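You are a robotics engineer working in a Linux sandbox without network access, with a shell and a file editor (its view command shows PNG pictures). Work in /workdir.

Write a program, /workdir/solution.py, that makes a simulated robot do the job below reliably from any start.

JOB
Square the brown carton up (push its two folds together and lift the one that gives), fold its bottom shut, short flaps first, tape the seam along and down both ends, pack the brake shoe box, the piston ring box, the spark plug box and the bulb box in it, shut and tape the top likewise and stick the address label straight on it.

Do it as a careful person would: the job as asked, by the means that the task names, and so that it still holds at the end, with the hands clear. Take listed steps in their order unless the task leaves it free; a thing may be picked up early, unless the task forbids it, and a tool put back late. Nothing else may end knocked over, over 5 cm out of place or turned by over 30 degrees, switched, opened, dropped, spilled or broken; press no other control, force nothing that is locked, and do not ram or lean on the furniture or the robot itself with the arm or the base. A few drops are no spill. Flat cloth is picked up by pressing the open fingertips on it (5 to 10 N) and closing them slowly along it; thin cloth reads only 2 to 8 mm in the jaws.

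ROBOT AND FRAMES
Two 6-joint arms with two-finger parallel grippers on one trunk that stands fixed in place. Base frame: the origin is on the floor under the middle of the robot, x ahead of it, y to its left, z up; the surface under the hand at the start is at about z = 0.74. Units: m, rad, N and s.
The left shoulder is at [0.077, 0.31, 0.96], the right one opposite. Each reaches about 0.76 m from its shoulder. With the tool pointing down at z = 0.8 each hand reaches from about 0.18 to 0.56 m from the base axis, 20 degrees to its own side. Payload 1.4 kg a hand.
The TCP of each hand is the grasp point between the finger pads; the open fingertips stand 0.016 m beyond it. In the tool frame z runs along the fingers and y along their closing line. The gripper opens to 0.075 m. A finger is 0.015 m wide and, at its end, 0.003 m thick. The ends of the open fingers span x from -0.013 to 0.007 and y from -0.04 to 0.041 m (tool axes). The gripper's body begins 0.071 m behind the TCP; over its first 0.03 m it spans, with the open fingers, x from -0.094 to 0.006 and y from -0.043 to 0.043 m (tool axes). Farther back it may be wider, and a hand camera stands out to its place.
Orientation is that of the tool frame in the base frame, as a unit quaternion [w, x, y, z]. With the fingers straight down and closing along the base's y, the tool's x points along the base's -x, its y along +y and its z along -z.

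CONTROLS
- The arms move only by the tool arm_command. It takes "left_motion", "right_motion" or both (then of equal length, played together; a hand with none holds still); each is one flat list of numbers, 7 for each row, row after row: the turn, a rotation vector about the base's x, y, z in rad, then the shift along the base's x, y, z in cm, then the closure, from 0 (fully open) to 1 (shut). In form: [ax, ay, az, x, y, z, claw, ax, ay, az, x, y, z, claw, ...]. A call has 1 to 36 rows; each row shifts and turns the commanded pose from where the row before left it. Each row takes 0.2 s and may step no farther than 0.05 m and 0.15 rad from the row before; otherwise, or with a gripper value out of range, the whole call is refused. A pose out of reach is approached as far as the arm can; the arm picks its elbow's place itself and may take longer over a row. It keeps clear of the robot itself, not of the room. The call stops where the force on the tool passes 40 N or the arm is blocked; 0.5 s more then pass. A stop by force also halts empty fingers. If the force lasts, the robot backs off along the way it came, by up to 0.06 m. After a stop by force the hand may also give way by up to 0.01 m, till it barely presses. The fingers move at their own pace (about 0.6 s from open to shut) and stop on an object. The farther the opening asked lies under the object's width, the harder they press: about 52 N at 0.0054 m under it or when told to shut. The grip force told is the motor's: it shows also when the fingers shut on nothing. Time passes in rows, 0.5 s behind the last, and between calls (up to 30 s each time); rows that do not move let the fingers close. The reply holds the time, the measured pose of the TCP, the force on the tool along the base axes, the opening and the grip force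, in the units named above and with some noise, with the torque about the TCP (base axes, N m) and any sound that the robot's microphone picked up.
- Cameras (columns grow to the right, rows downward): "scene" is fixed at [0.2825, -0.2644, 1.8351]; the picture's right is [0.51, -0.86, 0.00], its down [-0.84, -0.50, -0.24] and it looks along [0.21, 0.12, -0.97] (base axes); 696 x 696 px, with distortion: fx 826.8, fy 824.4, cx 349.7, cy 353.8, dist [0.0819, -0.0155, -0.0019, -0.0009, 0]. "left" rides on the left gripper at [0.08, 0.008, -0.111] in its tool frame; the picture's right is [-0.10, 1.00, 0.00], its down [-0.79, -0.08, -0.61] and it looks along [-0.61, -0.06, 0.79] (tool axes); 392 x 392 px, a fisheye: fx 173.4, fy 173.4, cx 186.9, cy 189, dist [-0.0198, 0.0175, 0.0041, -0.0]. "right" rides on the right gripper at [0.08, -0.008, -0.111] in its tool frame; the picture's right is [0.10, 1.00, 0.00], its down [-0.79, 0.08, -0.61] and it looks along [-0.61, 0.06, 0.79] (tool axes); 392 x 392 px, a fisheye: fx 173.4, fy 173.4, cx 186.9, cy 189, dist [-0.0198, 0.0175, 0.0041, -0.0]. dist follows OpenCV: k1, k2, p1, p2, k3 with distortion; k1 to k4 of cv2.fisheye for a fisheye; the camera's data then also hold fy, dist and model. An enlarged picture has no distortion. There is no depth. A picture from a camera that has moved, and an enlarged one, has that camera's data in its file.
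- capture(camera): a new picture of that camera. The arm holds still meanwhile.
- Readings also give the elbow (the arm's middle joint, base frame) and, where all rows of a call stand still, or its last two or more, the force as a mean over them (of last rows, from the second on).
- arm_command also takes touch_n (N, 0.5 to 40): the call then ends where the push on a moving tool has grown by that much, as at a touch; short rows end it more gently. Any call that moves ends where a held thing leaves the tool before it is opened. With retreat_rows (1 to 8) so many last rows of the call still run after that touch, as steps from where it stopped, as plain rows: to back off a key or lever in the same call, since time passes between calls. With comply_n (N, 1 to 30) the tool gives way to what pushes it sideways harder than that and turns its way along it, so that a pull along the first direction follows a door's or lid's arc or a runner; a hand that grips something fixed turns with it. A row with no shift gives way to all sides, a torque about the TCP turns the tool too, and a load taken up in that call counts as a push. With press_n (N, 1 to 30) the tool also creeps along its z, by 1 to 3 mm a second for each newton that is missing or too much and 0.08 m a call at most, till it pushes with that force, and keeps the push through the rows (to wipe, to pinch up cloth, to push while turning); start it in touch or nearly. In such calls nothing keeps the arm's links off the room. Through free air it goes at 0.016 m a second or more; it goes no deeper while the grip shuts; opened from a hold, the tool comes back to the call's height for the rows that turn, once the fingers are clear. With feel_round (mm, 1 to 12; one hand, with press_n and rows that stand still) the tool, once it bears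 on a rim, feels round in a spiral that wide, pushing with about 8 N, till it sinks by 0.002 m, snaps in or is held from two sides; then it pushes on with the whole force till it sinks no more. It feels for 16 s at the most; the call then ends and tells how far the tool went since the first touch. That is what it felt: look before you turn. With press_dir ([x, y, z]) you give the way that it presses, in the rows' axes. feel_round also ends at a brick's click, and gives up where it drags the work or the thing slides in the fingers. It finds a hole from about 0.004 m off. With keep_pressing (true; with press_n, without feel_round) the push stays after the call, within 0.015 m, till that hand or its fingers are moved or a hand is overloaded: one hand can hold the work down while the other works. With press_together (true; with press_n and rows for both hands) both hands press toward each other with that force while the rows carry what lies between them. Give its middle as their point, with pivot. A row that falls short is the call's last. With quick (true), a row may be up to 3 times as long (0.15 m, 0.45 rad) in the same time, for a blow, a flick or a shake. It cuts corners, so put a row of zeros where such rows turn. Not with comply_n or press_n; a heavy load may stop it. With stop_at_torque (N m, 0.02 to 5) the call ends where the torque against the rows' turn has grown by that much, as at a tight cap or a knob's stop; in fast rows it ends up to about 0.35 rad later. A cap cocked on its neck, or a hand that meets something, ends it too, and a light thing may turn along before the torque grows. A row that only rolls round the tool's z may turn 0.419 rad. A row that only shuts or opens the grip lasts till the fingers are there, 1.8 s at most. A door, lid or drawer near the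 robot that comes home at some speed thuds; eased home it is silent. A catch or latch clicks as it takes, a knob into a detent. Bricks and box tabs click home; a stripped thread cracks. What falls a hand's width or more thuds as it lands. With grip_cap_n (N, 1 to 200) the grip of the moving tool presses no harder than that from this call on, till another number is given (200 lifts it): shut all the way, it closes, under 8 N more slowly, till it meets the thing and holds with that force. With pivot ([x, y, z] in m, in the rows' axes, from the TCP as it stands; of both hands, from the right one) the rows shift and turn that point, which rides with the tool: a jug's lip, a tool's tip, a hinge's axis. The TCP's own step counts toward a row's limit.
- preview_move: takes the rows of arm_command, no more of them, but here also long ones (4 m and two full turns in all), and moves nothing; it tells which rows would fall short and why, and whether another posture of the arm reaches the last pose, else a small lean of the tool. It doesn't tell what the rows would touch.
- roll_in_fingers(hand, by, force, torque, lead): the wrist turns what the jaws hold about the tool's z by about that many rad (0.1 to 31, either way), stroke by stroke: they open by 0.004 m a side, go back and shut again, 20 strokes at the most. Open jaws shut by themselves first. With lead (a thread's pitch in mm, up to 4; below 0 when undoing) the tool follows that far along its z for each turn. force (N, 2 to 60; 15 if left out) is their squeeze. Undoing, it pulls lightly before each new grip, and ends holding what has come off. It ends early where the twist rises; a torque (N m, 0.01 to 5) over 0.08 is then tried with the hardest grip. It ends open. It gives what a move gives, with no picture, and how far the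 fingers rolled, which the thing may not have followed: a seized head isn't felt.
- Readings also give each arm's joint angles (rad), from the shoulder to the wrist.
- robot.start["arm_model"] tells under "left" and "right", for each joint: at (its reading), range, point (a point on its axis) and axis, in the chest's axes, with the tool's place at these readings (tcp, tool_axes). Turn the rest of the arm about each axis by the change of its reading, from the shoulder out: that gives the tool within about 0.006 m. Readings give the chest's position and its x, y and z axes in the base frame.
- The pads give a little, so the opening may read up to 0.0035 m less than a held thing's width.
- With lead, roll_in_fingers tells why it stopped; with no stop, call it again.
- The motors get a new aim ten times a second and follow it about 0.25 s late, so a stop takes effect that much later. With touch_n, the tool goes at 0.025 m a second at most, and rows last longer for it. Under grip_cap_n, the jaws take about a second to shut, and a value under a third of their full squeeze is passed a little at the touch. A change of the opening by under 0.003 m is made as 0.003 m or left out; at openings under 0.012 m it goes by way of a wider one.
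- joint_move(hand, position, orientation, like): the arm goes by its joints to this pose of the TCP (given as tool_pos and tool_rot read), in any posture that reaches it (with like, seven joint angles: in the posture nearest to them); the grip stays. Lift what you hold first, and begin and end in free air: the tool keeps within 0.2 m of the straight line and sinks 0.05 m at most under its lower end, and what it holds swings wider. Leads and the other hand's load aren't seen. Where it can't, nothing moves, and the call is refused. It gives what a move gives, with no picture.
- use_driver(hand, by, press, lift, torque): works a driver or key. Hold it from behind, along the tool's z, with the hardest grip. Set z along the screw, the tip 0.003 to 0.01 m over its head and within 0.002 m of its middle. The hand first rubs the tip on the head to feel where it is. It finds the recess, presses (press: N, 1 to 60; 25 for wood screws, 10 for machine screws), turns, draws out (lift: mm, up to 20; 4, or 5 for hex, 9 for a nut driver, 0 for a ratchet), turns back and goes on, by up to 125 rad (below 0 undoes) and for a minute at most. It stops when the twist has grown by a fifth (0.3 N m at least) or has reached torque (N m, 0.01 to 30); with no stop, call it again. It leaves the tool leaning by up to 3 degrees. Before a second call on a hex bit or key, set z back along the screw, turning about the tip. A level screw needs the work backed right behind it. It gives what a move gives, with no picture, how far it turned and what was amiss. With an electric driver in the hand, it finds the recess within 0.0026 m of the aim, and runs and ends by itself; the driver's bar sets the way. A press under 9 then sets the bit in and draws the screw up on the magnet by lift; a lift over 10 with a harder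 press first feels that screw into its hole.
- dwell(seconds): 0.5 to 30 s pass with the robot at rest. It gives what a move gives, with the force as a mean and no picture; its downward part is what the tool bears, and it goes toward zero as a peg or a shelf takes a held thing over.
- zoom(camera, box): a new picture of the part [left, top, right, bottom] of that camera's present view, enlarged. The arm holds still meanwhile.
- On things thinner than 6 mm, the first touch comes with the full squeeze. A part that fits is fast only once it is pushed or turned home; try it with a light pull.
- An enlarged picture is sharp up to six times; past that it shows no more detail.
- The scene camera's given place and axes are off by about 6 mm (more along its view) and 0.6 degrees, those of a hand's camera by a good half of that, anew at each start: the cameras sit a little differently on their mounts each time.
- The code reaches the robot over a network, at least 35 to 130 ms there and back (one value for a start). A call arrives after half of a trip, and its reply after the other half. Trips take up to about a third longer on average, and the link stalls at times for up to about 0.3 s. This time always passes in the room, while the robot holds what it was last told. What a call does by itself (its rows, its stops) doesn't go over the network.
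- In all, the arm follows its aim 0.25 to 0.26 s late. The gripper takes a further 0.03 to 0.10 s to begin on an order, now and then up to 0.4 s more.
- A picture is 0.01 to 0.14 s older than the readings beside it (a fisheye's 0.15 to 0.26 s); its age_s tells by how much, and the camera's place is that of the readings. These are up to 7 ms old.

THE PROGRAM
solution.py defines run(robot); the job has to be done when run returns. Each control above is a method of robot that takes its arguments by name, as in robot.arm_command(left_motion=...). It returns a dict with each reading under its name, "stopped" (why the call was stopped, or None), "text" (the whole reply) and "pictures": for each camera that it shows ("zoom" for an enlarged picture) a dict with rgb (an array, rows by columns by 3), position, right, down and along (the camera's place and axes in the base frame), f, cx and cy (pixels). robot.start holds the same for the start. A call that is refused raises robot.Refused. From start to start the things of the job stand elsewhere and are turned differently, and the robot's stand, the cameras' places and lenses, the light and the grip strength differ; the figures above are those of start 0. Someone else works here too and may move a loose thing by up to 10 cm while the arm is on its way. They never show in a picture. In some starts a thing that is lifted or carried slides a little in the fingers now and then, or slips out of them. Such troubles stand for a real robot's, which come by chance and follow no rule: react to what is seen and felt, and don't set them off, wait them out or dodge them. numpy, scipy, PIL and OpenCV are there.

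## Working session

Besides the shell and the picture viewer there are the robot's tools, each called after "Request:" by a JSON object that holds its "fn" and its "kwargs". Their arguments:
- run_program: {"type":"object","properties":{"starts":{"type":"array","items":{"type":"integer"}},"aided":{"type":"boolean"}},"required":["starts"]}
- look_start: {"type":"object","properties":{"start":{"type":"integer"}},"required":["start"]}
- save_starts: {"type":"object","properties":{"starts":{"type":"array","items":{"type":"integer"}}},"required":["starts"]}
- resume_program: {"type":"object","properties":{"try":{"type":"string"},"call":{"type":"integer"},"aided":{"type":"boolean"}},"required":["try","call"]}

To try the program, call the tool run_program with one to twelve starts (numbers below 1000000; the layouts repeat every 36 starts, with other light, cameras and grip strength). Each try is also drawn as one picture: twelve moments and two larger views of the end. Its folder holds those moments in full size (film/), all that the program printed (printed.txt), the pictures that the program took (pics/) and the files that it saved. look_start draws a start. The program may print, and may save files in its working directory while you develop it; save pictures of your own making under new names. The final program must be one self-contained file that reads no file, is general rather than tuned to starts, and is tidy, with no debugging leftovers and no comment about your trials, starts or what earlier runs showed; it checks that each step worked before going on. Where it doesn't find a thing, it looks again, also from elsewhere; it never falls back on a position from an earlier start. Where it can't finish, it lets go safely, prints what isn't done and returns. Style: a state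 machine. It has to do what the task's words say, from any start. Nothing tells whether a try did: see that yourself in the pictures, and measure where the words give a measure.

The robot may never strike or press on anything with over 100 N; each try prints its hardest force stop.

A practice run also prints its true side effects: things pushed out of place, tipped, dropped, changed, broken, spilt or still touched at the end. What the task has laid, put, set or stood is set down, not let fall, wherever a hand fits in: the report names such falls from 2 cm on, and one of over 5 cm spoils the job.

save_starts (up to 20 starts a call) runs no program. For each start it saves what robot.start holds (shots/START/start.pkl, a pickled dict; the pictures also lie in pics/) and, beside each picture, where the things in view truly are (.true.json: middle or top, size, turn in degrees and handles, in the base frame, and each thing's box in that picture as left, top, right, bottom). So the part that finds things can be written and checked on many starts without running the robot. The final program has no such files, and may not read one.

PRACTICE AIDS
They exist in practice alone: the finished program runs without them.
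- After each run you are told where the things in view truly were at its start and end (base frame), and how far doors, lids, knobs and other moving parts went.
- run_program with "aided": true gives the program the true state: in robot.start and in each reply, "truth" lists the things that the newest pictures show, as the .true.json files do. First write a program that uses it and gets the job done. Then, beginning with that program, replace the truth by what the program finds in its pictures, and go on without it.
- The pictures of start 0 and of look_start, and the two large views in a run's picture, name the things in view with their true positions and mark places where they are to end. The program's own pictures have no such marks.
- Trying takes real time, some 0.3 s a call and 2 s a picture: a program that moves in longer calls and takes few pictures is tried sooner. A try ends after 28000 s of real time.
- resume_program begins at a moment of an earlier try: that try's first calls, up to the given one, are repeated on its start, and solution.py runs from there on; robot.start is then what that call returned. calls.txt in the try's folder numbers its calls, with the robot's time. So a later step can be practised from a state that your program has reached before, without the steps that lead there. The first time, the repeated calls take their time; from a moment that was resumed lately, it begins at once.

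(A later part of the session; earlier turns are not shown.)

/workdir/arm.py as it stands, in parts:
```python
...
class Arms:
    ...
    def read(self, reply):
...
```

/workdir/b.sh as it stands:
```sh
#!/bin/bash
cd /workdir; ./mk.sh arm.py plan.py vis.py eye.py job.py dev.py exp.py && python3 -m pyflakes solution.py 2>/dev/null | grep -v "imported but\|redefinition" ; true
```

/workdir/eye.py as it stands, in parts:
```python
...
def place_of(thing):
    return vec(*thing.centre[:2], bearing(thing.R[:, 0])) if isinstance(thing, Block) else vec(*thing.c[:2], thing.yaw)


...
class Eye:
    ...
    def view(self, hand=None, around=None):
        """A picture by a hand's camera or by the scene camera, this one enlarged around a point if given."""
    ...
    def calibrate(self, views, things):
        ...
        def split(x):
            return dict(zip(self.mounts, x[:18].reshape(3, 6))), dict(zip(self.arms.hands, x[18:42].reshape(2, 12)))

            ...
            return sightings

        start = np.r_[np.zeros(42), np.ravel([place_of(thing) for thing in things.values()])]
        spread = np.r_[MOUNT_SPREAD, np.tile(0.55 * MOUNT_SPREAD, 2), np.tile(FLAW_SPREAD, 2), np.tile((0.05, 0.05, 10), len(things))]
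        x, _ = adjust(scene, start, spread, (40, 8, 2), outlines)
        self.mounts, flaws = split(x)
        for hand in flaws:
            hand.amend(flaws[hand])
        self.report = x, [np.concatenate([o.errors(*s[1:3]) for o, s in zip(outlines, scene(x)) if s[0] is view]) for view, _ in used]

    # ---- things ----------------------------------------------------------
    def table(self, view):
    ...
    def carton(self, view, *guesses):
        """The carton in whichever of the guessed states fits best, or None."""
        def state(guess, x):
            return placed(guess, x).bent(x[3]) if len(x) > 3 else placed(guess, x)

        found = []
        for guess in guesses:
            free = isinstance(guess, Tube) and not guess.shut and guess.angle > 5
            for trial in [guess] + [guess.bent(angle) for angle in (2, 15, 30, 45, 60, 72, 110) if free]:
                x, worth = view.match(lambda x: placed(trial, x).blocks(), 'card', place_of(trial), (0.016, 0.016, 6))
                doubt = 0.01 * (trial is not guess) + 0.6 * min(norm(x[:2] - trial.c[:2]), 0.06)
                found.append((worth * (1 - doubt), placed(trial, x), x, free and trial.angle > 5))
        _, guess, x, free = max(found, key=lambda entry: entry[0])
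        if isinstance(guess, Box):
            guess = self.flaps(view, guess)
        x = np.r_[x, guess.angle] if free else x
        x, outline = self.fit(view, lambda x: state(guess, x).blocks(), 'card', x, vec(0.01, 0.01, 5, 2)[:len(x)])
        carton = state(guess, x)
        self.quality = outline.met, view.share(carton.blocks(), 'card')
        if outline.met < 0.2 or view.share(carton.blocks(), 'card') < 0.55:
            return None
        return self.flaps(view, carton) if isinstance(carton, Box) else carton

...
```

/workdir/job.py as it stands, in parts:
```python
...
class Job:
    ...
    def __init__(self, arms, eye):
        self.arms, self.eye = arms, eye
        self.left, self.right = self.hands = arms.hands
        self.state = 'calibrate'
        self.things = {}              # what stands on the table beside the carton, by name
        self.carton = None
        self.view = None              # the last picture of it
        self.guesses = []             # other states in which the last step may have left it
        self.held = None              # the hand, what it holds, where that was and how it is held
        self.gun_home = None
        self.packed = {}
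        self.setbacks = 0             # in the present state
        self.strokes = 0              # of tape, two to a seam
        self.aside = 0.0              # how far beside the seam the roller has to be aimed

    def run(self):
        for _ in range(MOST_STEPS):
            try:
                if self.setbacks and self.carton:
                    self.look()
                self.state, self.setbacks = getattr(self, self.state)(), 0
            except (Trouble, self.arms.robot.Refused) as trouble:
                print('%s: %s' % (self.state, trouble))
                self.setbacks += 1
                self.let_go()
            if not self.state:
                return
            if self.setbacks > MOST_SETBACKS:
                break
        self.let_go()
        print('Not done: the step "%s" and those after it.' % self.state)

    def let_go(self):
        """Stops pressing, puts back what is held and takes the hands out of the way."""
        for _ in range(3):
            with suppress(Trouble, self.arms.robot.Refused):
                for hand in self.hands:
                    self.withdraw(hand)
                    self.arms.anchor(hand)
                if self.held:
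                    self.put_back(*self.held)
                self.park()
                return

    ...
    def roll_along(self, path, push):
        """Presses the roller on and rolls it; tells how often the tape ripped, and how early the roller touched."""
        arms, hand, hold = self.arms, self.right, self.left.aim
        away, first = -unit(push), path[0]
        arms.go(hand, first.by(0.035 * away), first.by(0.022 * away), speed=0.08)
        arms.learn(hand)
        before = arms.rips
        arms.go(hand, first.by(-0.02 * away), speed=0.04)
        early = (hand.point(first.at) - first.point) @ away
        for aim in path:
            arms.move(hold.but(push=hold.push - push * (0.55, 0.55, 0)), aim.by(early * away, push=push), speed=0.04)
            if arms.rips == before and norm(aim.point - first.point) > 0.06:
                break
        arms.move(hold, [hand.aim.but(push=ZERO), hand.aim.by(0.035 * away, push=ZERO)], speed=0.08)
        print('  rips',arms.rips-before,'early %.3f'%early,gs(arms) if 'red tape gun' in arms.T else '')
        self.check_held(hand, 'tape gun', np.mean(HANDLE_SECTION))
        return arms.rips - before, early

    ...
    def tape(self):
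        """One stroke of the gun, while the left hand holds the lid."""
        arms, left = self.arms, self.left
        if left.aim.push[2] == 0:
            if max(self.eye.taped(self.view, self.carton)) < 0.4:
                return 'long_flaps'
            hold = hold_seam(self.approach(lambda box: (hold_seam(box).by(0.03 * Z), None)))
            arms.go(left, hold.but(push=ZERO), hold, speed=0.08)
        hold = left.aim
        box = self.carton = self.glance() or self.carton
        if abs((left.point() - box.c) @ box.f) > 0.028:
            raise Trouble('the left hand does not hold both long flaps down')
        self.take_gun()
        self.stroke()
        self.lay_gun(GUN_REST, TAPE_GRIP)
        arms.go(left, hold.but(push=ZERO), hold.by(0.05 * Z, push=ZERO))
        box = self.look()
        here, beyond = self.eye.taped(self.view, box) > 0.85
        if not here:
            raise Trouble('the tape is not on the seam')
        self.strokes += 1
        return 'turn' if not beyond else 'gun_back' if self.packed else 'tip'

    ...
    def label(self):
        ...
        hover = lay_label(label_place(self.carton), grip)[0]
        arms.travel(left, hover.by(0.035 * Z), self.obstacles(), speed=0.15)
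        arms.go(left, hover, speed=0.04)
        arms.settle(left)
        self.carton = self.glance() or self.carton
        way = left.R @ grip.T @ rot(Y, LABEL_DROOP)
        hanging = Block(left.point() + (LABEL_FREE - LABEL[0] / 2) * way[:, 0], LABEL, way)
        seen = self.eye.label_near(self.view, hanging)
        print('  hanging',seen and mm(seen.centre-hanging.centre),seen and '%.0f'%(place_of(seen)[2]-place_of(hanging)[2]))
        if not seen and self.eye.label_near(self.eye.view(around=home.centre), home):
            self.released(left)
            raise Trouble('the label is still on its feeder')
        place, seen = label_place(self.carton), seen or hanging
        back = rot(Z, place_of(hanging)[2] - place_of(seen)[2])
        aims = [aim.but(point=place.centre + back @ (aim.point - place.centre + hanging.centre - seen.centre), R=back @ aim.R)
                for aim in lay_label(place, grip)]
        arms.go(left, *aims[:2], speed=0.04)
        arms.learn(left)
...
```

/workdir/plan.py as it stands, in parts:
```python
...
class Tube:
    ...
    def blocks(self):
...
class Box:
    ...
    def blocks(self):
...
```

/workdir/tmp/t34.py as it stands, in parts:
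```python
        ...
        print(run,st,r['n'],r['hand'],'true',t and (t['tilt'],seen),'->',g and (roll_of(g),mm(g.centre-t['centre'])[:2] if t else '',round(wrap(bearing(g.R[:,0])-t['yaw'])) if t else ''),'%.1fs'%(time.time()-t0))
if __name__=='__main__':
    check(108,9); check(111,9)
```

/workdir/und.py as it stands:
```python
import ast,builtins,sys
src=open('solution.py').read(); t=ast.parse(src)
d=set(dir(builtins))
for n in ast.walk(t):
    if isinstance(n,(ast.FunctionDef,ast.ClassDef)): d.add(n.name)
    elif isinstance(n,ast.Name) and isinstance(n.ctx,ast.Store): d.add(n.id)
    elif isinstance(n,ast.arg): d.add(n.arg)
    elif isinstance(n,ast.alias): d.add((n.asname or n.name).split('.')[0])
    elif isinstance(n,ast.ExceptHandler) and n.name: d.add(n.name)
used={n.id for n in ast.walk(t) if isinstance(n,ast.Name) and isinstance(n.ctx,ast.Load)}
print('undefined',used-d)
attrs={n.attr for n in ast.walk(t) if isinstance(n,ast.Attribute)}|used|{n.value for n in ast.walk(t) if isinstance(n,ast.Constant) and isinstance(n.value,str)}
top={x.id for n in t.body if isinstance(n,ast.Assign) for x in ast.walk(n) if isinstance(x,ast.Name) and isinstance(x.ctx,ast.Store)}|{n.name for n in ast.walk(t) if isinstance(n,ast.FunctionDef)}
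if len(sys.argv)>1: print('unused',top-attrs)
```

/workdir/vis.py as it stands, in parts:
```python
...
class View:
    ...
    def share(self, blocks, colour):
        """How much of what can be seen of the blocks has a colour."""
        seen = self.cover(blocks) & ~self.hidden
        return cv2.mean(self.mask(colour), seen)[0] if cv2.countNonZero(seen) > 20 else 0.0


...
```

```bash
cd /workdir && python3 - <<'P'
import re
def sub(f,a,b):
    s=open(f).read(); assert s.count(a)==1,(f,a,s.count(a)); open(f,'w').write(s.replace(a,b))
sub('eye.py',"for view, _ in used]\n\n    # ---- things","for view, _ in used]  #DEV\n\n    # ---- things")
sub('eye.py',"self.quality = outline.met, view.share(carton.blocks(), 'card')\n","self.quality = outline.met, view.share(carton.blocks(), 'card')  #DEV\n")
sub('job.py',"# of tape, two to a seam\n","# of tape, two to a seam  #DEV\n")
sub('job.py',"        self.strokes += 1\n","        self.strokes += 1  #DEV\n")
sub('job.py',"in arms.T else '')\n","in arms.T else '')  #DEV\n")
sub('job.py',"-place_of(hanging)[2]))\n","-place_of(hanging)[2]))  #DEV\n")
sub('job.py',"            except (Trouble, self.arms.robot.Refused) as trouble:","            except self.troubles as trouble:")
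sub('job.py',"            with suppress(Trouble, self.arms.robot.Refused):\n                for hand in self.hands:\n                    self.withdraw","            with suppress(*self.troubles):\n                for hand in self.hands:\n                    self.withdraw")
sub('job.py',"        self.state = 'calibrate'\n","        self.troubles = Trouble, arms.robot.Refused, ValueError, LookupError\n        self.state = 'calibrate'\n")
P
cat > fin.py <<'P'
import re
head='''"""Erects a carton, packs four boxes in it, tapes it shut and labels it.

The steps are the states of Job:

    calibrate, survey, clear, square, stand,
    short_flaps, long_flaps, tape, turn, tape, tip, right_up,          (the bottom)
    pack, short_flaps, long_flaps, tape, turn, tape, gun_back,         (the top)
    label, smooth

Eye finds the things in the pictures, and Arms moves the two soft arms. A step that fails raises Trouble;
the hands then let go, the carton is looked at anew and the step is tried again.
Lengths are in metres, forces in newtons, and angles in degrees unless they are the robot's own.
"""
from contextlib import suppress
from copy import copy
from itertools import islice, product

import cv2
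import numpy as np
from scipy.ndimage import map_coordinates
from scipy.optimize import least_squares
from scipy.spatial.transform import Rotation
'''
parts=[]
for f in 'arm.py plan.py vis.py eye.py job.py'.split():
    s=open(f).read().split("if __name__=='__main__':")[0]
    s=re.sub(r'^(from \S+ import .*|import .*)\n','',s,flags=re.M)
    s=re.sub(r'^.*#DEV\n','',s,flags=re.M)
    parts.append(s.strip('\n')+'\n')
src=head+'\n'+'\n\n'.join(parts)
compile(src,'solution.py','exec')
open('solution.py','w').write(src)
P
python3 fin.py; python3 und.py x; wc solution.py; grep -n "print(\|open(\|json\|time\.\|truth" solution.py; sed -n 20,140p solution.py
```

```text
undefined set()
unused set()
  2494  15964 129719 solution.py
1580:                print('%s: %s' % (self.state, trouble))
1588:        print('Not done: the step "%s" and those after it.' % self.state)
2488:            print('Not done: the label is not straight on the carton.')
from scipy.ndimage import map_coordinates
from scipy.optimize import least_squares
from scipy.spatial.transform import Rotation

# --------------------------------------------------------------------------
# Geometry
# --------------------------------------------------------------------------
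X, Y, Z = np.eye(3)
ZERO = np.zeros(3)
TABLE = 0.74


class Trouble(Exception):
    """A step did not work out."""


def vec(*numbers):
    return np.array(numbers, float)


def norm(v):
    return float(np.linalg.norm(v))


def unit(v):
    return np.asarray(v, float) / (norm(v) or 1)


def sin(degrees):
    return np.sin(np.radians(degrees))


def cos(degrees):
    return np.cos(np.radians(degrees))


def wrap(degrees, period=360.0):
    return (degrees + period / 2) % period - period / 2


def heading(degrees):
    return vec(cos(degrees), sin(degrees), 0)


def bearing(v):
    return float(np.degrees(np.arctan2(v[1], v[0])))


def about(axis, radians):
    """The matrix of a turn about a unit axis, or a stack of them for many angles."""
    x, y, z = axis
    k = np.array([[0, -z, y], [z, 0, -x], [-y, x, 0]])
    radians = np.asarray(radians)[..., None, None]
    return np.eye(3) + np.sin(radians) * k + (1 - np.cos(radians)) * (k @ k)


def rot(axis, degrees):
    return about(unit(axis), np.radians(degrees))


def turned(rotvec):
    return about(unit(rotvec), norm(rotvec)) if norm(rotvec) > 1e-12 else np.eye(3)


def rotvec(matrix):
    return Rotation.from_matrix(matrix).as_rotvec()


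def frame(z, x):
    """The axes whose z is given and whose x lies as near to x as it can."""
    z = unit(z)
    x = unit(x - z * (x @ z))
    return np.column_stack([x, np.cross(z, x), z])


def tool(azimuth, tilt, roll=0.0):
    """Fingers down, raised by tilt toward azimuth and rolled about themselves."""
    return rot(Z, azimuth) @ rot(Y, -tilt) @ frame(-Z, -X) @ rot(Z, roll)


class Block:
    """A box in the room."""

    def __init__(self, centre, size, R=np.eye(3)):
        self.centre, self.size, self.R = np.asarray(centre, float), np.asarray(size, float), R

    def distance(self, points):
        d = abs((points - self.centre) @ self.R) - self.size / 2
        return np.linalg.norm(np.maximum(d, 0), axis=-1) + np.minimum(d.max(-1), 0)

    def moved(self, centre, turn=np.eye(3)):
        return Block(centre, self.size, turn @ self.R)


# --------------------------------------------------------------------------
# The arms
# --------------------------------------------------------------------------
JOINT_LOW = vec(-2.583, -1.536, 0.48, -1.536, 0.035, -2.059)
JOINT_HIGH = vec(3.019, 2.059, 3.054, 1.536, 3.107, 2.059)
STIFFNESS = vec(80, 80, 80, 10, 10, 10)                    # N m / rad
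DEAD_BAND = vec(0.006, 0.019, 0.017, 0.018, 0.013, 0.012)  # rad, from friction
DROOP = vec(0, -0.003, -0.003, 0, 0, 0)                    # rad
SOFTNESS = 0.003                                           # m / N, roughly
MOST_GIVE = 0.112                                          # a command farther off counts as blocked
TIP = vec(-0.002, 0, 0.016)                                # the fingertips, tool axes
OPEN, SHUT = 0.0, 1.0
FINGER_BALLS = np.array(    # x, y, z, radius in tool axes, with the jaws shut
    [(x, side * r, z, r) for side in (1, -1)
     for x, z, r in ((-0.003, 0.011, 0.004), (-0.004, -0.008, 0.007), (-0.003, -0.035, 0.009),
                     (-0.035, -0.025, 0.007), (-0.065, -0.055, 0.007))])
HAND_BALLS = np.array(
    [(x, y, z, 0.008) for x in (-0.088, -0.044, 0.0) for y in (-0.037, 0, 0.037) for z in (-0.078, -0.098)]
    + [(0.03, 0, -0.125, 0.012), (0.055, 0, -0.125, 0.014), (0.08, 0, -0.111, 0.02),
       (-0.044, 0, -0.125, 0.035), (-0.044, 0, -0.166, 0.038), (-0.044, 0, -0.2, 0.038)])
BULK_BALLS = np.array(      # the hand as the robot sees it when it keeps its arms apart
    [(-0.009, 0, -0.009, 0.012), (-0.015, 0, -0.048, 0.034), (-0.037, 0, -0.09, 0.062),
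     (-0.048, 0, -0.166, 0.066), (0.071, 0, -0.097, 0.026)])
NOTHING = np.zeros((0, 4))
BODY = [Block((0, 0, 0.72), (0.31, 0.84, 0.3)), Block((-0.02, 0, 1.1), (0.12, 0.12, 0.6)),
        Block((0.05, 0.3, 0.92), (0.13, 0.13, 0.2)), Block((0.05, -0.3, 0.92), (0.13, 0.13, 0.2))]
```

```bash
cd /workdir && for f in arm.py plan.py vis.py eye.py job.py; do diff bak/$f $f; done; cat tmp/dry.py | head -60
```

```text
394,395c394,395
<                 for hand in rows:
<                     self.restart(hand, motions[hand.name + '_motion'][-1])
---
>                 for hand in self.hands:
>                     self.restart(hand, motions[hand.name + '_motion'][-1] if hand in rows else hand.aim.grip)
16c16
< LABEL_FREE = 0.098                          # of its length stands out of the pinch
---
> LABEL_FREE = 0.101                          # of its length stands out of the pinch
234c234
<                 choices.append((min(merit, 0.5) + 0.3 * share - aside + merit / 50, hand, aims, boxes[-1]))
---
>                 choices.append((min(merit, 0.8) + 0.3 * share - aside + merit / 50, hand, aims, boxes[-1]))
438,439c438,439
<     pinch = Aim(label.centre - (LABEL_FREE - LABEL[0] / 2) * way, label.R @ rot(Y, pitch) @ grip, closure(0.024))
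<     return [pinch.by(0.004 * Z - 0.035 * way), pinch] + [
---
>     pinch = Aim(label.centre - (LABEL_FREE - LABEL[0] / 2) * way, label.R @ rot(Y, pitch) @ grip, closure(0.034))
>     return [pinch.by(-0.038 * way), pinch] + [
180c180
<         self.report = x, [np.concatenate([o.errors(*s[1:3]) for o, s in zip(outlines, scene(x)) if s[0] is view]) for view, _ in used]
---
>         self.report = x, [np.concatenate([o.errors(*s[1:3]) for o, s in zip(outlines, scene(x)) if s[0] is view]) for view, _ in used]  #DEV
327c327
<         self.quality = outline.met, view.share(carton.blocks(), 'card')
---
>         self.quality = outline.met, view.share(carton.blocks(), 'card')  #DEV
27a28
>         self.troubles = Trouble, arms.robot.Refused, ValueError, LookupError
37c38
<         self.strokes = 0              # of tape, two to a seam
---
>         self.strokes = 0              # of tape, two to a seam  #DEV
46c47
<             except (Trouble, self.arms.robot.Refused) as trouble:
---
>             except self.troubles as trouble:
60c61
<             with suppress(Trouble, self.arms.robot.Refused):
---
>             with suppress(*self.troubles):
169c170
<             if norm(box.c[:2] - xy) < 0.04 and abs(wrap(yaw - box.yaw)) < 9:
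---
>             if max(norm(box.c[:2] - xy) / 0.04, abs(wrap(yaw - box.yaw)) / 9) < 1 + self.setbacks / 6:
174d174
<             self.arms.learn(hand)
244c244
<         rim = (item.centre + (np.array(list(product((-0.5, 0, 0.5), (-0.5, 0.5), (0,)))) * item.size) @ item.R.T) * (1, 1, 0)
---
>         rim = (item.centre + (np.array(list(product(np.linspace(-0.5, 0.5, 5), (-0.5, 0, 0.5), (0,)))) * item.size) @ item.R.T) * (1, 1, 0)
440a441,442
>         arms.go(hand, before.toward(pinch, 0.5), speed=0.04)
>         arms.learn(hand)
443d444
<         hand.trim = 0 * hand.trim
444a446
>         hand.trim = 0 * hand.trim
675,676c677,681
<         """The left hand draws the far flap down, while the right one keeps the carton from following."""
<         arms, left, right, box = self.arms, self.left, self.right, self.carton
---
>         """The left hand draws the far flap down, while the right one keeps the carton from following.
> 
>         The farther the flap has come, the less it is pulled, so that the fingertip does not slide off it."""
>         arms, left, right = self.arms, self.left, self.right
>         box = self.carton = self.glance() or self.carton
682c687,689
<             hook.push = hook.push * (angle > box.angle['far'])
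---
>             ahead = np.clip(((box.crease('far') - left.point(hook.at)) @ box.f - 0.032) / 0.03, 0, 1)
>             unbent = np.clip((angle - box.angle['far']) / min(angle, 30), 0, 1)
>             hook.push = unbent * (hook.push - ahead * (hook.push @ box.f) * box.f)
690d696
<         astray = abs((left.point() - box.c - right.point() + landed) @ box.f)
692,693c698,699
<         if astray > 0.028 or left.point()[2] > box.rim + 0.016:
<             raise Trouble('the left hand does not hold both long flaps down')
---
>         if left.point()[2] > box.rim + 0.016:
>             raise Trouble('the far flap does not go down')
719c725
<         print('  rips',arms.rips-before,'early %.3f'%early,gs(arms) if 'red tape gun' in arms.T else '')
---
>         print('  rips',arms.rips-before,'early %.3f'%early,gs(arms) if 'red tape gun' in arms.T else '')  #DEV
762c768,770
<         self.carton = self.glance() or self.carton
---
>         box = self.carton = self.glance() or self.carton
>         if abs((left.point() - box.c) @ box.f) > 0.028:
>             raise Trouble('the left hand does not hold both long flaps down')
771c779
<         self.strokes += 1
---
>         self.strokes += 1  #DEV
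786c794
<         for _ in range(6):
---
>         for attempt in range(7):
788c796
<             if abs(turn) < 5 and norm(self.carton.c[:2] - xy) < 0.018:
---
>             if max(abs(turn) / 5, norm(self.carton.c[:2] - xy) / 0.018) < 1 + (attempt + self.setbacks) / 10:
914c922
<         print('  hanging',seen and mm(seen.centre-hanging.centre),seen and '%.0f'%(place_of(seen)[2]-place_of(hanging)[2]))
---
>         print('  hanging',seen and mm(seen.centre-hanging.centre),seen and '%.0f'%(place_of(seen)[2]-place_of(hanging)[2]))  #DEV
"""dry run of clear on start pictures"""
import sys; sys.path.insert(0,'/workdir/tmp')
from off import *
import traceback
for n in map(int,sys.argv[1:]):
    e=eye_for(n); A=e.arms; T=truth(n); notes=[]; t0=time.time()
    if n in SF: true_mount(e,n)
    def play(commands,**o):
        for h,c in commands.items(): h.q=h.angles(h.aim); h.width=opening(h.aim.grip)
    A.play=play; A.wait=lambda t:None
    j=Job(A,e); view=e.view(); f=e.overview(view); k=T.get('brown carton'); j.carton=f.pop('carton',None) or k and Tube(k['centre'],k['yaw']+90,2)
    for name in ITEMS:
        if name in T: f[name]=true_block(T[name])
    if 'address label' in T: t=T['address label']; f['label']=Block(t['centre'],LABEL,rot(Z,t['yaw']+90))
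    miss=[x for x in [*ITEMS,'label'] if x not in f]
    if miss or not j.carton: print(n,'missing',miss); 
    if 'label' not in f or not j.carton: continue
    j.things={**f,'feeder':feeder(f['label'])}
    for m in miss: j.things[m]=lying((0.1,0.7),0,ITEMS[m])
    j.locate=lambda *a:None; e.view=lambda *a,**k:None; e.item_again=lambda v,name,item:item; j.check_held=lambda *a:None
    old=j.pick; pg=j.packing_grasps
    j.packing_grasps=lambda name,item: [(1,None)] if name in miss else pg(name,item)
    def pick(hand,name,choose):
        at=j.things[name].centre; g=old(hand,name,choose); q=hand.angles(g.pick)
        notes.append('%s %s%s m%.0f'%(hand.name[0],name.split()[0],mm(at[:2])//10,np.degrees(np.minimum(q-JOINT_LOW,JOINT_HIGH-q).min()))); return g
    j.pick=pick
    try: j.clear()
    except Trouble as x: notes.append('TROUBLE %s %s'%(x,[mm(j.things[k].centre[:2]) for k in ITEMS if k in str(x)]))
    print(n,mm(e.edges)//10,'%.0fs'%(time.time()-t0),'; '.join(notes).replace('[ ','[').replace('  ',' '),flush=True)
```

```bash
cd /workdir && sed -n 128,462p arm.py
```

```text
def opening(grip):
    return 0.075 * (1 - grip)


class Chain:
    """The kinematics of an arm. Its flaws are the joints' offsets, and the shift and the turn of its base."""

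    def __init__(self, side, flaws=np.zeros(12)):
        self.side, self.offsets = side, flaws[:6]
        self.base, self.stance = vec(0.06, 0.3 * side, 0.96) + flaws[6:9], turned(flaws[9:12])

    def chain(self, q):
        """Position and axes of the tool, and each joint's point and axis (for one q or many)."""
        s = self.side
        steps = ((0.02, 0, 0), (0, 0, 0.264), (0.245, 0, 0.06), (0.074, 0, 0),
                 (0, 0, 0), (0.1663, 0, -0.044))
        axes = (-s * Z, Y, Y, Y, s * Z, -s * X)
        q = q + self.offsets - vec(0, 0, np.pi / 2, 0, np.pi / 2, 0)
        p, R, points, ways = self.base + 0 * q[..., :3], self.stance, [], []
        for i, (axis, step) in enumerate(zip(axes, steps)):
            R = R @ about(axis, q[..., i])
            points.append(p)
            ways.append(R @ axis)
            p = p + R @ step
        return p, R @ np.column_stack([-Z, Y, X]), np.stack(points, -2), np.stack(ways, -2)

    def solve(self, p, R):
        """Joint angles for one pose or many, limits aside; too far a pose gives a stretched arm."""
        x, z = R[..., 0] @ self.stance, R[..., 2] @ self.stance
        d = (p - self.base) @ self.stance - 0.1663 * z - 0.044 * x
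        azimuth = np.arctan2(d[..., 1], d[..., 0])
        out = about(Z, azimuth) @ X
        aside = np.clip(z[..., 1] * out[..., 0] - z[..., 0] * out[..., 1], -1, 1)
        pitch = np.arctan2(-z[..., 2], (z * out).sum(-1))
        r, h = (d * out).sum(-1) - 0.02 - 0.074 * np.cos(pitch), d[..., 2] + 0.074 * np.sin(pitch)
        upper, fore = 0.264, np.hypot(0.245, 0.06)
        bend = np.arccos(np.clip((r * r + h * h - upper ** 2 - fore ** 2) / (2 * upper * fore), -1, 1))
        q2 = np.arctan2(r, h) - np.arctan2(fore * np.sin(bend), upper + fore * np.cos(bend))
        q3 = bend + np.arctan2(0.06, 0.245)
        q4 = wrap(pitch - q2 - q3 + np.pi / 2, 2 * np.pi)
        q5 = np.pi / 2 + self.side * np.arcsin(aside)
        x0 = -np.sin(pitch)[..., None] * out - np.cos(pitch)[..., None] * Z
        q6 = -self.side * np.arctan2((x * np.cross(z, x0)).sum(-1), (x * x0).sum(-1))
        return np.stack([-self.side * azimuth, q2, q3, q4, q5, q6], -1) - self.offsets


class Hand(Chain):
    """One arm as it truly is, with what it was last told and what it reads."""

    def __init__(self, name):
        super().__init__(1 if name == 'left' else -1)
        self.name = name
        self.told = Chain(self.side)  # the arm as the robot takes it to be
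        self.q = None                 # joint angles as read
        self.width = None             # opening as read
        self.reading = None           # position, orientation and joint angles as the robot tells them
        self.sent = None              # commanded position and axes
        self.aim = None               # where it is meant to be
        self.sense = np.zeros(6)      # the way each joint last slid
        self.trim = np.zeros(6)       # learnt correction of the command
        self.load = (0.0, ZERO)       # weight and centre of what it carries
        self.carried = NOTHING        # balls that stand in for what it carries
        self.other = None

    def amend(self, flaws):
        q = self.angles(self.aim)
        super().__init__(self.side, flaws)
        self.aim = self.aim_at(q, self.aim.grip)

    def placed(self, q, own, radii):
        """Centres and radii of the hand's own balls and of eight that stand in for the arm."""
        p, R, joints, _ = self.chain(q)
        shoulder, elbow, wrist, beyond = (joints[..., i:i + 1, :] for i in (1, 2, 3, 4))
        upper = shoulder + vec(0.45, 0.75)[:, None] * (elbow - shoulder)
        fore = elbow + vec(0, 0.25, 0.5, 0.75, 1)[:, None] * (wrist - elbow)
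        centres = p[..., None, :] + own[:, :3] @ np.swapaxes(R, -1, -2)
        return np.concatenate([centres, upper, fore, (wrist + beyond) / 2], -2), np.r_[own[:, 3], radii]

    def balls(self, q, width):
        fingers = FINGER_BALLS + np.outer(np.sign(FINGER_BALLS[:, 1]), vec(0, width / 2, 0, 0))
        return self.placed(q, np.vstack([fingers, HAND_BALLS, self.carried]), (0.05, 0.05, 0.05, 0.045, 0.04, 0.04, 0.04, 0.04))

    def apart(self, q, other_q):
        """The gap between the two arms."""
        (centres, radii), (others, their_radii) = (
            hand.placed(angles, np.vstack([BULK_BALLS, hand.carried]), (0.07, 0.07, 0.045, 0.056, 0.054, 0.05, 0.04, 0.06))
            for hand, angles in ((self, q), (self.other, other_q)))
        distances = np.linalg.norm(centres[..., :, None, :] - others[..., None, :, :], axis=-1)
        return (distances - radii[:, None] - their_radii).min((-1, -2))

    def each_gap(self, q, blocks, width, floor=TABLE, alone=False):
        """The gaps to the floor, to each part of the robot and to each block, for one q or many."""
        centres, radii = self.balls(q, width)
        gaps = [(centres[..., 2] - radii).min(-1) - floor] + ([] if alone else [self.apart(q, self.other.q) - 0.025])
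        gaps += [(part.distance(centres[..., :-8, :]) - radii[:-8]).min(-1) - 0.01 for part in BODY]
        return np.stack(gaps + [(block.distance(centres) - radii).min(-1) for block in blocks], -1)

    def gaps(self, *args, **options):
        return self.each_gap(*args, **options).min(-1)

    def route(self, goal, blocks, margin=0.03):
        """Joint angles by way of which the arm gets to the goal with room to spare."""
        ends = np.array([self.angles(self.aim), self.angles(goal)])
        width = max(self.width, opening(goal.grip if goal.grip is not None else self.aim.grip))
        at_ends = self.each_gap(ends, blocks, width)
        chance, fine = np.random.default_rng(0), np.linspace(0, 1, 13) ** 1.7
        best = ends[0] + vec(1, 2)[:, None] / 3 * (ends[1] - ends[0])
        for spread in (0.0, 0.25, 0.5, 0.25, 0.12):
            vias = best + spread * chance.normal(size=(100 if spread else 1, 2, 6)) * vec(1, 1, 1, 1, 1, 0.4)
            vias = np.clip(np.concatenate([best[None], vias]), JOINT_LOW + 0.05, JOINT_HIGH - 0.05)
            knots = np.concatenate([0 * vias[:, :1] + ends[0], vias, 0 * vias[:, :1] + ends[1]], 1)
            q = np.concatenate([knots[:, i, None] + share[:, None] * np.diff(knots, axis=1)[:, i, None]
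                                for i, share in enumerate((fine, np.linspace(0, 1, 10), 1 - fine[::-1]))], 1)
            strides = np.linalg.norm(np.diff(q, axis=1, prepend=q[:, :1]) * vec(4, 4, 4, 2, 2, 1) / 10, axis=-1)
            gone = np.cumsum(strides, 1)[..., None]
            wanted = np.minimum(margin, np.minimum(at_ends[0] + 0.2 * gone, at_ends[1] + 0.2 * (gone[:, -1:] - gone)))
            lack = np.maximum(wanted - self.each_gap(q, blocks, width) - 0.003, 0).max((1, 2))
            pick = np.argmin(gone[:, -1, 0] + 50 * lack)
            best = vias[pick]
            if spread == 0 and lack[pick] == 0:
                break
        if lack[pick] > margin:
            raise Trouble('there is no free way for the %s hand' % self.name)
        return best

    def aim_at(self, q, grip=None):
        p, R = self.chain(q)[:2]
        return Aim(p + R @ TIP, R, grip)

    def angles(self, aim):
        return self.solve(aim.point - aim.R @ aim.at, aim.R)

    def command(self, aim):
        """The joint command under which the soft arm holds this aim, friction aside."""
        q = self.angles(aim)
        p, R, points, ways = self.chain(q)
        weight, centre = self.load
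        torque = (np.cross(aim.point - points, aim.push) + aim.twist
                  + np.cross(p + R @ centre - points, weight * Z))
        give = (torque * ways).sum(1) / STIFFNESS
        return q + give * min(1, MOST_GIVE / (norm(self.chain(q + give)[0] - p) + 1e-9)) + DROOP

    @property
    def R(self):
        return self.chain(self.q)[1]

    def point(self, at=TIP):
        """Where a point that rides with the tool is."""
        p, R = self.chain(self.q)[:2]
        return p + R @ at


class Aim:
    """A pose of a hand, given by the place of the tool's point `at`, and its push there."""

    def __init__(self, point, R, grip=None, push=ZERO, at=TIP, twist=ZERO):
        self.point, self.R, self.grip = np.asarray(point, float), R, grip
        self.push, self.at, self.twist = push, at, twist

    def but(self, **changes):
        return Aim(**{**vars(self), **changes})

    def by(self, shift, **changes):
        return self.but(point=self.point + shift, **changes)

    def about(self, at):
        """The same pose, told by another point of the tool."""
        point = self.point + self.R @ (at - self.at)
        return self.but(point=point, at=at, twist=self.twist + np.cross(self.point - point, self.push))

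    def toward(self, other, share):
        a = self.about(other.at)
        mixed = {k: getattr(a, k) + share * (getattr(other, k) - getattr(a, k))
                 for k in ('point', 'push', 'twist')}
        return other.but(R=turned(share * rotvec(other.R @ a.R.T)) @ a.R, **mixed)


class Arms:
    """Moves both hands along lists of aims, making up for their softness and friction."""

    def __init__(self, robot):
        self.robot = robot
        self.rips = 0                 # how often tape has been heard coming off the roll
        self.left, self.right = self.hands = Hand('left'), Hand('right')
        self.left.other, self.right.other = self.right, self.left
        self.read(robot.start)
        for hand in self.hands:
            self.restart(hand, OPEN)

    def read(self, reply):
        self.rips += sum(line.count('rip') for line in reply.get('text', '').splitlines() if line.startswith('heard'))
        for hand in self.hands:
            if hand.name + '_tool_pos' in reply:
                hand.reading = [list(reply[hand.name + key]) for key in ('_tool_pos', '_tool_rot', '_joint angles')]
                position, (w, x, y, z), _ = hand.reading
                hand.q = hand.told.solve(np.array(position), Rotation.from_quat([x, y, z, w]).as_matrix())
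                hand.width = reply[hand.name + '_gripper_width']
        return reply

    @staticmethod
    def restart(hand, grip):
        """Takes up from where a stop has left the hand."""
        hand.sent = hand.told.chain(hand.q)[:2]
        hand.aim = Aim(hand.point(), hand.R, grip)
        hand.sense, hand.trim = np.zeros(6), np.zeros(6)

    def move(self, left=None, right=None, speed=0.12, rate=40.0, hold=0, free=0, **options):
        """Each hand goes through its aims, both in step (m/s, degrees/s); the first `free` by the joints."""
        plans = {hand: aims if isinstance(aims, list) else [aims]
                 for hand, aims in zip(self.hands, (left, right)) if aims is not None}
        steps = {hand: [] for hand in plans}
        for i in range(max(map(len, plans.values()))):
            legs = {}
            for hand, aims in plans.items():
                a, b = steps[hand][-1] if i else hand.aim, aims[min(i, len(aims) - 1)]
                legs[hand] = a, b.but(grip=a.grip) if b.grip is None else b
            count = max(self.rows_for(a, b, speed, rate) for a, b in legs.values())
            for hand, (a, b) in legs.items():
                qa, qb = hand.angles(a), hand.angles(b)
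                if np.maximum(JOINT_LOW - qb, qb - JOINT_HIGH).max() > 0.35:
                    raise Trouble('an aim lies beyond the joints of the %s arm' % hand.name)
                for share in np.arange(1, count + 1) / count:
                    step = a.toward(b, share)
                    if i < free:
                        p, step.R = hand.chain(qa + share * (qb - qa))[:2]
                        step.point = p + step.R @ step.at
                    steps[hand].append(step)
        commands = {hand: self.commands(hand, steps[hand]) for hand in plans}
        self.play({hand: c + c[-1:] * hold for hand, c in commands.items()}, **options)

    @staticmethod
    def rows_for(a, b, speed, rate):
        a = a.about(b.at)
        seconds = max(norm(b.point - a.point + SOFTNESS * (b.push - a.push)) / speed,
                      np.degrees(norm(rotvec(b.R @ a.R.T))) / rate, norm(b.push - a.push) / 15)
        return max(1, int(np.ceil(seconds / 0.2 - 1e-6)))

    @staticmethod
    def commands(hand, steps):
        """Joint commands that lead each joint by its dead band the way it is to slide."""
        commands, before = [], hand.angles(hand.aim)
        for step in steps:
            q = hand.angles(step)
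            hand.sense = np.clip(hand.sense + (q - before) / 0.002, -1, 1)
            commands.append((hand.command(step) + hand.sense * DEAD_BAND + hand.trim, step.grip))
            before = q
        hand.aim = steps[-1]
        return commands

    def play(self, commands, **options):
        rows = {hand: [] for hand in commands}
        for entries in zip(*commands.values()):
            shifts = {}
            for hand, (q, grip) in zip(commands, entries):
                p, R = hand.told.chain(np.clip(q, JOINT_LOW + 0.004, JOINT_HIGH - 0.004))[:2]
                shifts[hand] = rotvec(R @ hand.sent[1].T), p - hand.sent[0], grip
                hand.sent = p, R
            parts = 1 + int(max(max(norm(turn) / 0.145, norm(shift) / 0.048) for turn, shift, _ in shifts.values()))
            for hand, (turn, shift, grip) in shifts.items():
                rows[hand] += [[*(turn / parts), *(100 * shift / parts), grip]] * parts
        short = set()
        for first in range(0, len(next(iter(rows.values()))), 36):
            motions = {hand.name + '_motion': [float(x) for row in rows[hand][first:first + 36] for x in row]
                       for hand in rows}
            reply = self.read(self.robot.arm_command(**motions, **options))
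            if reply['stopped']:
                for hand in self.hands:
                    self.restart(hand, motions[hand.name + '_motion'][-1] if hand in rows else hand.aim.grip)
                raise Trouble('a move was cut short: ' + reply['stopped'][:110])
            short |= {hand for hand in rows if hand.name + ' hand out of reach' in reply['text']}
        for hand in short:
            self.anchor(hand)
        for hand in short:
            if norm(hand.point(hand.aim.at) - hand.aim.point) > 0.035 or norm(hand.aim.push) > 0:
                self.restart(hand, hand.aim.grip)
                raise Trouble('the %s hand does not get to its aim' % hand.name)

    def anchor(self, hand):
        """A command that was stopped or fell short lies somewhere unknown, so it is set anew to where the hand is."""
        hand.sent = hand.told.chain(hand.q)[:2]
        position, orientation, like = hand.reading
        with suppress(self.robot.Refused):
            self.read(self.robot.joint_move(hand=hand.name, position=position, orientation=orientation, like=like))

    @staticmethod
    def learn(*hands, gain=0.8):
        """Adds what a hand still lacks of its aim to its further commands."""
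        for hand in hands:
            hand.trim = hand.trim + gain * (hand.angles(hand.aim) - hand.q)

    def settle(self, *hands):
        """In free air, takes out what is left between the aim and the readings."""
        for _ in range(3):
            self.wait(0.5)
            commands = {}
            for hand in hands:
                if norm(hand.point(hand.aim.at) - hand.aim.point) > 0.0025:
                    error = np.clip(hand.angles(hand.aim) - hand.q, -0.04, 0.04)
                    hand.sense = np.where(abs(error) > 0.15 * DEAD_BAND, np.sign(error), hand.sense)
                    hand.trim = hand.trim + error
                    commands[hand] = [(hand.command(hand.aim) + hand.sense * DEAD_BAND + hand.trim, hand.aim.grip)] * 2
            if not commands:
                return
            self.play(commands)

    def go(self, hand, *aims, **options):
        self.move(**{hand.name: list(aims)}, **options)

    def travel(self, hand, goal, blocks, *then, **options):
        """Round the blocks to the goal, and from there straight on through further aims."""
        vias = [hand.aim_at(q, goal.grip) for q in hand.route(goal, blocks)]
        self.go(hand, *vias, goal, *then, free=3, **{'speed': 0.25, 'rate': 60, **options})

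    def shift(self, hand, by, **options):
        self.go(hand, hand.aim.by(by), **options)

    def wait(self, seconds):
        self.read(self.robot.dwell(seconds=seconds))

    def grip(self, hand, grip, **options):
        self.go(hand, hand.aim.but(grip=grip), hold=3, **options)


def scores(hand, p, R, blocks=(), width=0.0, floor=-1.0):
    """For each pose: 1 where the joints and the hand have all the room they need, below 0 where they have none."""
    q = hand.solve(p, R)
    joints = np.degrees(np.minimum((q - JOINT_LOW) * (1, 1, 0.6, 1, 1, 1), JOINT_HIGH - q).min(-1)) / 20
    free = hand.gaps(q, blocks, width, floor, alone=True) / 0.015
    return np.minimum(np.minimum(joints, free), 1) + 0.05 * np.minimum(joints, 2)


def ease(hand, aims, blocks=()):
    """The worst score among the aims."""
    p, R = np.array([aim.point - aim.R @ aim.at for aim in aims]), np.array([aim.R for aim in aims])
    return float(scores(hand, p, R, blocks, max(opening(aim.grip) for aim in aims)).min())
```

```bash
cd /workdir && grep -n "def crease" -A6 plan.py; grep -n "def hook_far" -A12 plan.py; cp solution.py sol117.py; mkdir -p bak117; cp arm.py plan.py vis.py eye.py job.py bak117/
```

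```text
73:    def crease(self, side):
74-        if side in ('near', 'far'):
75-            return self.c + SHORT / 2 * self.out(side)
76-        return self.c + LONG / 2 * self.out(side) - 0.004 * Z
77-
78-    def axes(self, side, angle):
79-        """The way a flap runs from its crease, and its outward normal."""
250:def hook_far(box, angle):
251-    """The left hand's outer finger draws the far flap down; while the crease is stiff, it leans on the flap's very edge."""
252-    def planned(*values):
253-        return np.interp(angle, (0, 12, 22, 32, 45, 60, 70), values)
254-
255-    width = planned(0.075, 0.063, 0.053, 0.045, 0.045, 0.045, 0.045)
256-    R = rot(box.a, -planned(12, 20, 27, 30, 18, 7, 0)) @ from_side(box.a, planned(46, 48, 50, 52, 50, 45, 41))
257-    aim = push_flap(box, 'far', angle, R, width, planned(0.074, 0.076, 0.076, 0.075, 0.07, 0.061, 0.056),
258-                    planned(1.2, 1.2, 1.25, 1.25, 1.15, 1, 0.9), vec(-0.002, width / 2, 0.016))
259-    return aim.by(0.078 * box.a - 0.002 * box.axes('far', angle)[1])
260-
261-
262-def hold_seam(box):
```

Request:
{"fn": "run_program", "kwargs": {"starts": [132,133,134,135,136,137,138,139,140,141,142,143]}}

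```text
start 132: the program ran to its end; ended at 2171 s after 1178 calls; force stops 6, the hardest at 43 N; side effects: none; picture: runs/117_start132/film.png
truly, at the start (base frame, m): brown carton middle [0.47, -0.199, 0.742], turned -93.0 degrees; brake shoe box middle [0.554, 0.27, 0.758], turned 142.0 degrees; brown carton inside top [0.425, -0.197, 0.828], turned -93.0 degrees; piston ring box middle [0.38, 0.136, 0.75], turned 176.0 degrees; spark plug box middle [0.481, -0.018, 0.752], turned -21.0 degrees; bulb box middle [0.578, 0.056, 0.759], turned -124.0 degrees; address label middle [0.719, 0.054, 0.815], turned -96.0 degrees; brown carton left bottom flap middle [0.381, -0.16, 0.749], turned to 0.0 degrees (shut 90.0, open 0.0); brown carton front bottom flap middle [0.376, -0.195, 0.742], turned to 0.0 degrees (shut 90.0, open 0.0); brown carton left wall middle [0.471, -0.164, 0.749], turned to 2.0 degrees (shut 90.0, open 0.0); brown carton back bottom flap middle [0.368, -0.365, 0.752], turned to 0.0 degrees (shut 90.0, open 0.0); brown carton back wall middle [0.462, -0.369, 0.752], turned to 178.0 degrees (shut 90.0, open 0.0); brown carton left top flap middle [0.561, -0.168, 0.749], turned to 0.0 degrees (shut 90.0, open 0.0); brown carton front top flap middle [0.563, -0.204, 0.742], turned to 0.0 degrees (shut 90.0, open 0.0); brown carton back top flap middle [0.556, -0.373, 0.752], turned to 0.0 degrees (shut 90.0, open 0.0)
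truly, at the end (base frame, m): brown carton middle [0.496, -0.04, 0.792], turned -67.0 degrees; bulb box middle [0.389, -0.085, 0.784], turned -71.0 degrees; address label middle [0.719, 0.054, 0.815], turned -96.0 degrees; red tape gun middle [0.458, -0.56, 0.769], turned 35.0 degrees
truly, parts that move: brown carton left bottom flap turns from 90 (shut) to 0 (open) degrees: 0 at the start, 0 to 128.8 on the way, 89.7 at the end; brown carton front bottom flap turns from 90 (shut) to 0 (open) degrees: 0 at the start, -5 to 90.3 on the way, 90 at the end; brown carton left wall turns from 90 (shut) to 0 (open) degrees: 2 at the start, 2 to 135 on the way, 88.6 at the end; brown carton back bottom flap turns from 90 (shut) to 0 (open) degrees: 0 at the start, -7.2 to 90.3 on the way, 90 at the end; brown carton back wall turns from 90 (shut) to 0 (open) degrees: 178 at the start, 45 to 178 on the way, 91.4 at the end; brown carton left top flap turns from 90 (shut) to 0 (open) degrees: 0 at the start, 0 to 110.8 on the way, 90 at the end; brown carton front top flap turns from 90 (shut) to 0 (open) degrees: 0 at the start, -2.7 to 90.3 on the way, 90.3 at the end; brown carton back top flap turns from 90 (shut) to 0 (open) degrees: 0 at the start, -8 to 90.3 on the way, 90.3 at the end
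square: a move was cut short: stopped in row 10 (left hand): the arm was blocked (hand on something outside); the commanded pose is now the 
tape: the tape gun is not in the right hand
gun_back: a move was cut short: stopped in row 1 (right hand): the force on the tool passed its limit at 40 N (the readings are from after the
gun_back: a move was cut short: stopped in row 1 (right hand): the force on the tool passed its limit at 42 N (the readings are from after the
gun_back: a move was cut short: stopped in row 1 (right hand): the arm was blocked; the commanded pose is now the measured one
gun_back: a move was cut short: stopped in row 1 (right hand): the force on the tool passed its limit at 40 N (the readings are from after the
gun_back: a move was cut short: stopped in row 1 (right hand): the arm was blocked (hand on something outside); the commanded pose is now the 
gun_back: a move was cut short: stopped in row 1 (right hand): the force on the tool passed its limit at 40 N (the readings are from after the
gun_back: a move was cut short: stopped in row 1 (right hand): the force on the tool passed its limit at 43 N (the readings are from after the
gun_back: a move was cut short: stopped in row 10 (right hand): the arm was blocked; the commanded pose is now the measured one
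Not done: the step "gun_back" and those after it.

start 133: the program ran to its end; ended at 991 s after 475 calls; force stops 0; side effects: none; picture: runs/117_start133/film.png
truly, at the start (base frame, m): brown carton middle [0.39, -0.213, 0.742], turned -91.0 degrees; brake shoe box middle [0.361, 0.041, 0.758], turned -29.0 degrees; brown carton inside top [0.346, -0.213, 0.828], turned -91.0 degrees; piston ring box middle [0.325, 0.237, 0.75], turned -142.0 degrees; spark plug box middle [0.467, 0.049, 0.752], turned 80.0 degrees; bulb box middle [0.464, 0.176, 0.759], turned 175.0 degrees; address label middle [0.581, 0.091, 0.815], turned -104.0 degrees; brown carton left bottom flap middle [0.301, -0.177, 0.749], turned to 0.0 degrees (shut 90.0, open 0.0); brown carton front bottom flap middle [0.297, -0.212, 0.742], turned to 0.0 degrees (shut 90.0, open 0.0); brown carton left wall middle [0.391, -0.178, 0.749], turned to 2.0 degrees (shut 90.0, open 0.0); brown carton left top flap middle [0.481, -0.179, 0.749], turned to 0.0 degrees (shut 90.0, open 0.0); brown carton front top flap middle [0.484, -0.215, 0.742], turned to 0.0 degrees (shut 90.0, open 0.0); brown carton back bottom flap middle [0.295, -0.382, 0.752], turned to 0.0 degrees (shut 90.0, open 0.0); brown carton back wall middle [0.388, -0.383, 0.752], turned to 178.0 degrees (shut 90.0, open 0.0); brown carton back top flap middle [0.482, -0.384, 0.752], turned to 0.0 degrees (shut 90.0, open 0.0)
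truly, at the end (base frame, m): brown carton middle [0.415, -0.047, 0.828], turned 93.0 degrees; brake shoe box middle [0.435, 0.327, 0.758], turned 5.0 degrees; brown carton inside top [0.505, -0.031, 0.795], turned 93.0 degrees; piston ring box middle [0.325, 0.237, 0.75], turned -142.0 degrees; spark plug box middle [0.437, 0.252, 0.752], turned 174.0 degrees; bulb box middle [0.464, 0.176, 0.759], turned 175.0 degrees; address label middle [0.581, 0.092, 0.815], turned -105.0 degrees; red tape gun middle [0.422, -0.47, 0.769], turned 43.0 degrees; brown carton left top flap middle [0.5, -0.19, 0.881], turned to -0.1 degrees (shut 90.0, open 0.0)
truly, parts that move: brown carton left bottom flap turns from 90 (shut) to 0 (open) degrees: 0 at the start, 0 to 128.5 on the way, 90 at the end; brown carton front bottom flap turns from 90 (shut) to 0 (open) degrees: 0 at the start, 0 to 90.3 on the way, 90.2 at the end; brown carton left wall turns from 90 (shut) to 0 (open) degrees: 2 at the start, 2 to 135 on the way, 89.2 at the end; brown carton left top flap turns from 90 (shut) to 0 (open) degrees: 0 at the start, -0.1 to 21.7 on the way, -0.1 at the end; brown carton front top flap turns from 90 (shut) to 0 (open) degrees: 0 at the start, -2.6 to 3 on the way, 0.7 at the end; brown carton back bottom flap turns from 90 (shut) to 0 (open) degrees: 0 at the start, -8.1 to 90.3 on the way, 90.1 at the end; brown carton back wall turns from 90 (shut) to 0 (open) degrees: 178 at the start, 45 to 178 on the way, 90.8 at the end; brown carton back top flap turns from 90 (shut) to 0 (open) degrees: 0 at the start, -1.1 to 2.8 on the way, 1.3 at the end
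tip: the carton has not tipped
tip: the carton has not tipped
tip: the corners of the carton are out of reach
tip: the corners of the carton are out of reach
tip: the corners of the carton are out of reach
tip: the corners of the carton are out of reach
tip: the corners of the carton are out of reach
tip: the corners of the carton are out of reach
Not done: the step "tip" and those after it.

start 134: the program ran to its end; ended at 1816 s after 854 calls; force stops 0; side effects: none; picture: runs/117_start134/film.png
truly, at the start (base frame, m): brown carton middle [0.379, -0.264, 0.742], turned -62.0 degrees; brake shoe box middle [0.471, -0.072, 0.758], turned -16.0 degrees; brown carton inside top [0.339, -0.285, 0.828], turned -62.0 degrees; piston ring box middle [0.335, -0.025, 0.75], turned -80.0 degrees; spark plug box middle [0.357, 0.136, 0.752], turned -67.0 degrees; bulb box middle [0.448, 0.063, 0.759], turned 33.0 degrees; address label middle [0.672, -0.018, 0.815], turned -82.0 degrees; brown carton left bottom flap middle [0.283, -0.275, 0.749], turned to 0.0 degrees (shut 90.0, open 0.0); brown carton left wall middle [0.362, -0.233, 0.749], turned to 2.0 degrees (shut 90.0, open 0.0); brown carton front bottom flap middle [0.295, -0.308, 0.742], turned to 0.0 degrees (shut 90.0, open 0.0); brown carton left top flap middle [0.442, -0.192, 0.749], turned to 0.0 degrees (shut 90.0, open 0.0); brown carton front top flap middle [0.462, -0.221, 0.742], turned to 0.0 degrees (shut 90.0, open 0.0); brown carton back bottom flap middle [0.374, -0.458, 0.752], turned to 0.0 degrees (shut 90.0, open 0.0); brown carton back wall middle [0.457, -0.415, 0.752], turned to 178.0 degrees (shut 90.0, open 0.0); brown carton back top flap middle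 [0.54, -0.372, 0.752], turned to 0.0 degrees (shut 90.0, open 0.0)
truly, at the end (base frame, m): brown carton middle [0.474, -0.168, 0.792], turned -81.0 degrees; bulb box middle [0.353, -0.168, 0.782], turned 100.0 degrees; address label middle [0.342, -0.188, 0.845], turned -172.0 degrees; brown carton right top flap middle [0.401, -0.259, 0.839], turned to 89.9 degrees (shut 90.0, open 0.0); brown carton right wall middle [0.408, -0.301, 0.792], turned to 90.4 degrees (shut 90.0, open 0.0); brown carton back top flap middle [0.345, -0.188, 0.843], turned to 90.1 degrees (shut 90.0, open 0.0); brown carton back wall middle [0.302, -0.195, 0.792], turned to 89.6 degrees (shut 90.0, open 0.0); brown carton front top flap middle [0.431, -0.175, 0.843], turned to 90.2 degrees (shut 90.0, open 0.0); red tape gun middle [0.431, -0.755, 0.769], turned -3.0 degrees
truly, parts that move: brown carton left bottom flap turns from 90 (shut) to 0 (open) degrees: 0 at the start, 0 to 128.9 on the way, 89.7 at the end; brown carton left wall turns from 90 (shut) to 0 (open) degrees: 2 at the start, 2 to 135 on the way, 90.4 at the end; brown carton front bottom flap turns from 90 (shut) to 0 (open) degrees: 0 at the start, 0 to 90.3 on the way, 90 at the end; brown carton left top flap turns from 90 (shut) to 0 (open) degrees: 0 at the start, 0 to 110.8 on the way, 89.9 at the end; brown carton front top flap turns from 90 (shut) to 0 (open) degrees: 0 at the start, -1.7 to 90.3 on the way, 90.2 at the end; brown carton back bottom flap turns from 90 (shut) to 0 (open) degrees: 0 at the start, -7.6 to 90.3 on the way, 90 at the end; brown carton back wall turns from 90 (shut) to 0 (open) degrees: 178 at the start, 45 to 178 on the way, 89.6 at the end; brown carton back top flap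 turns from 90 (shut) to 0 (open) degrees: 0 at the start, -8.5 to 90.3 on the way, 90.1 at the end
short_flaps: a short flap has sprung back

start 135: the program ran to its end; ended at 1684 s after 809 calls; force stops 0; side effects: none; picture: runs/117_start135/film.png
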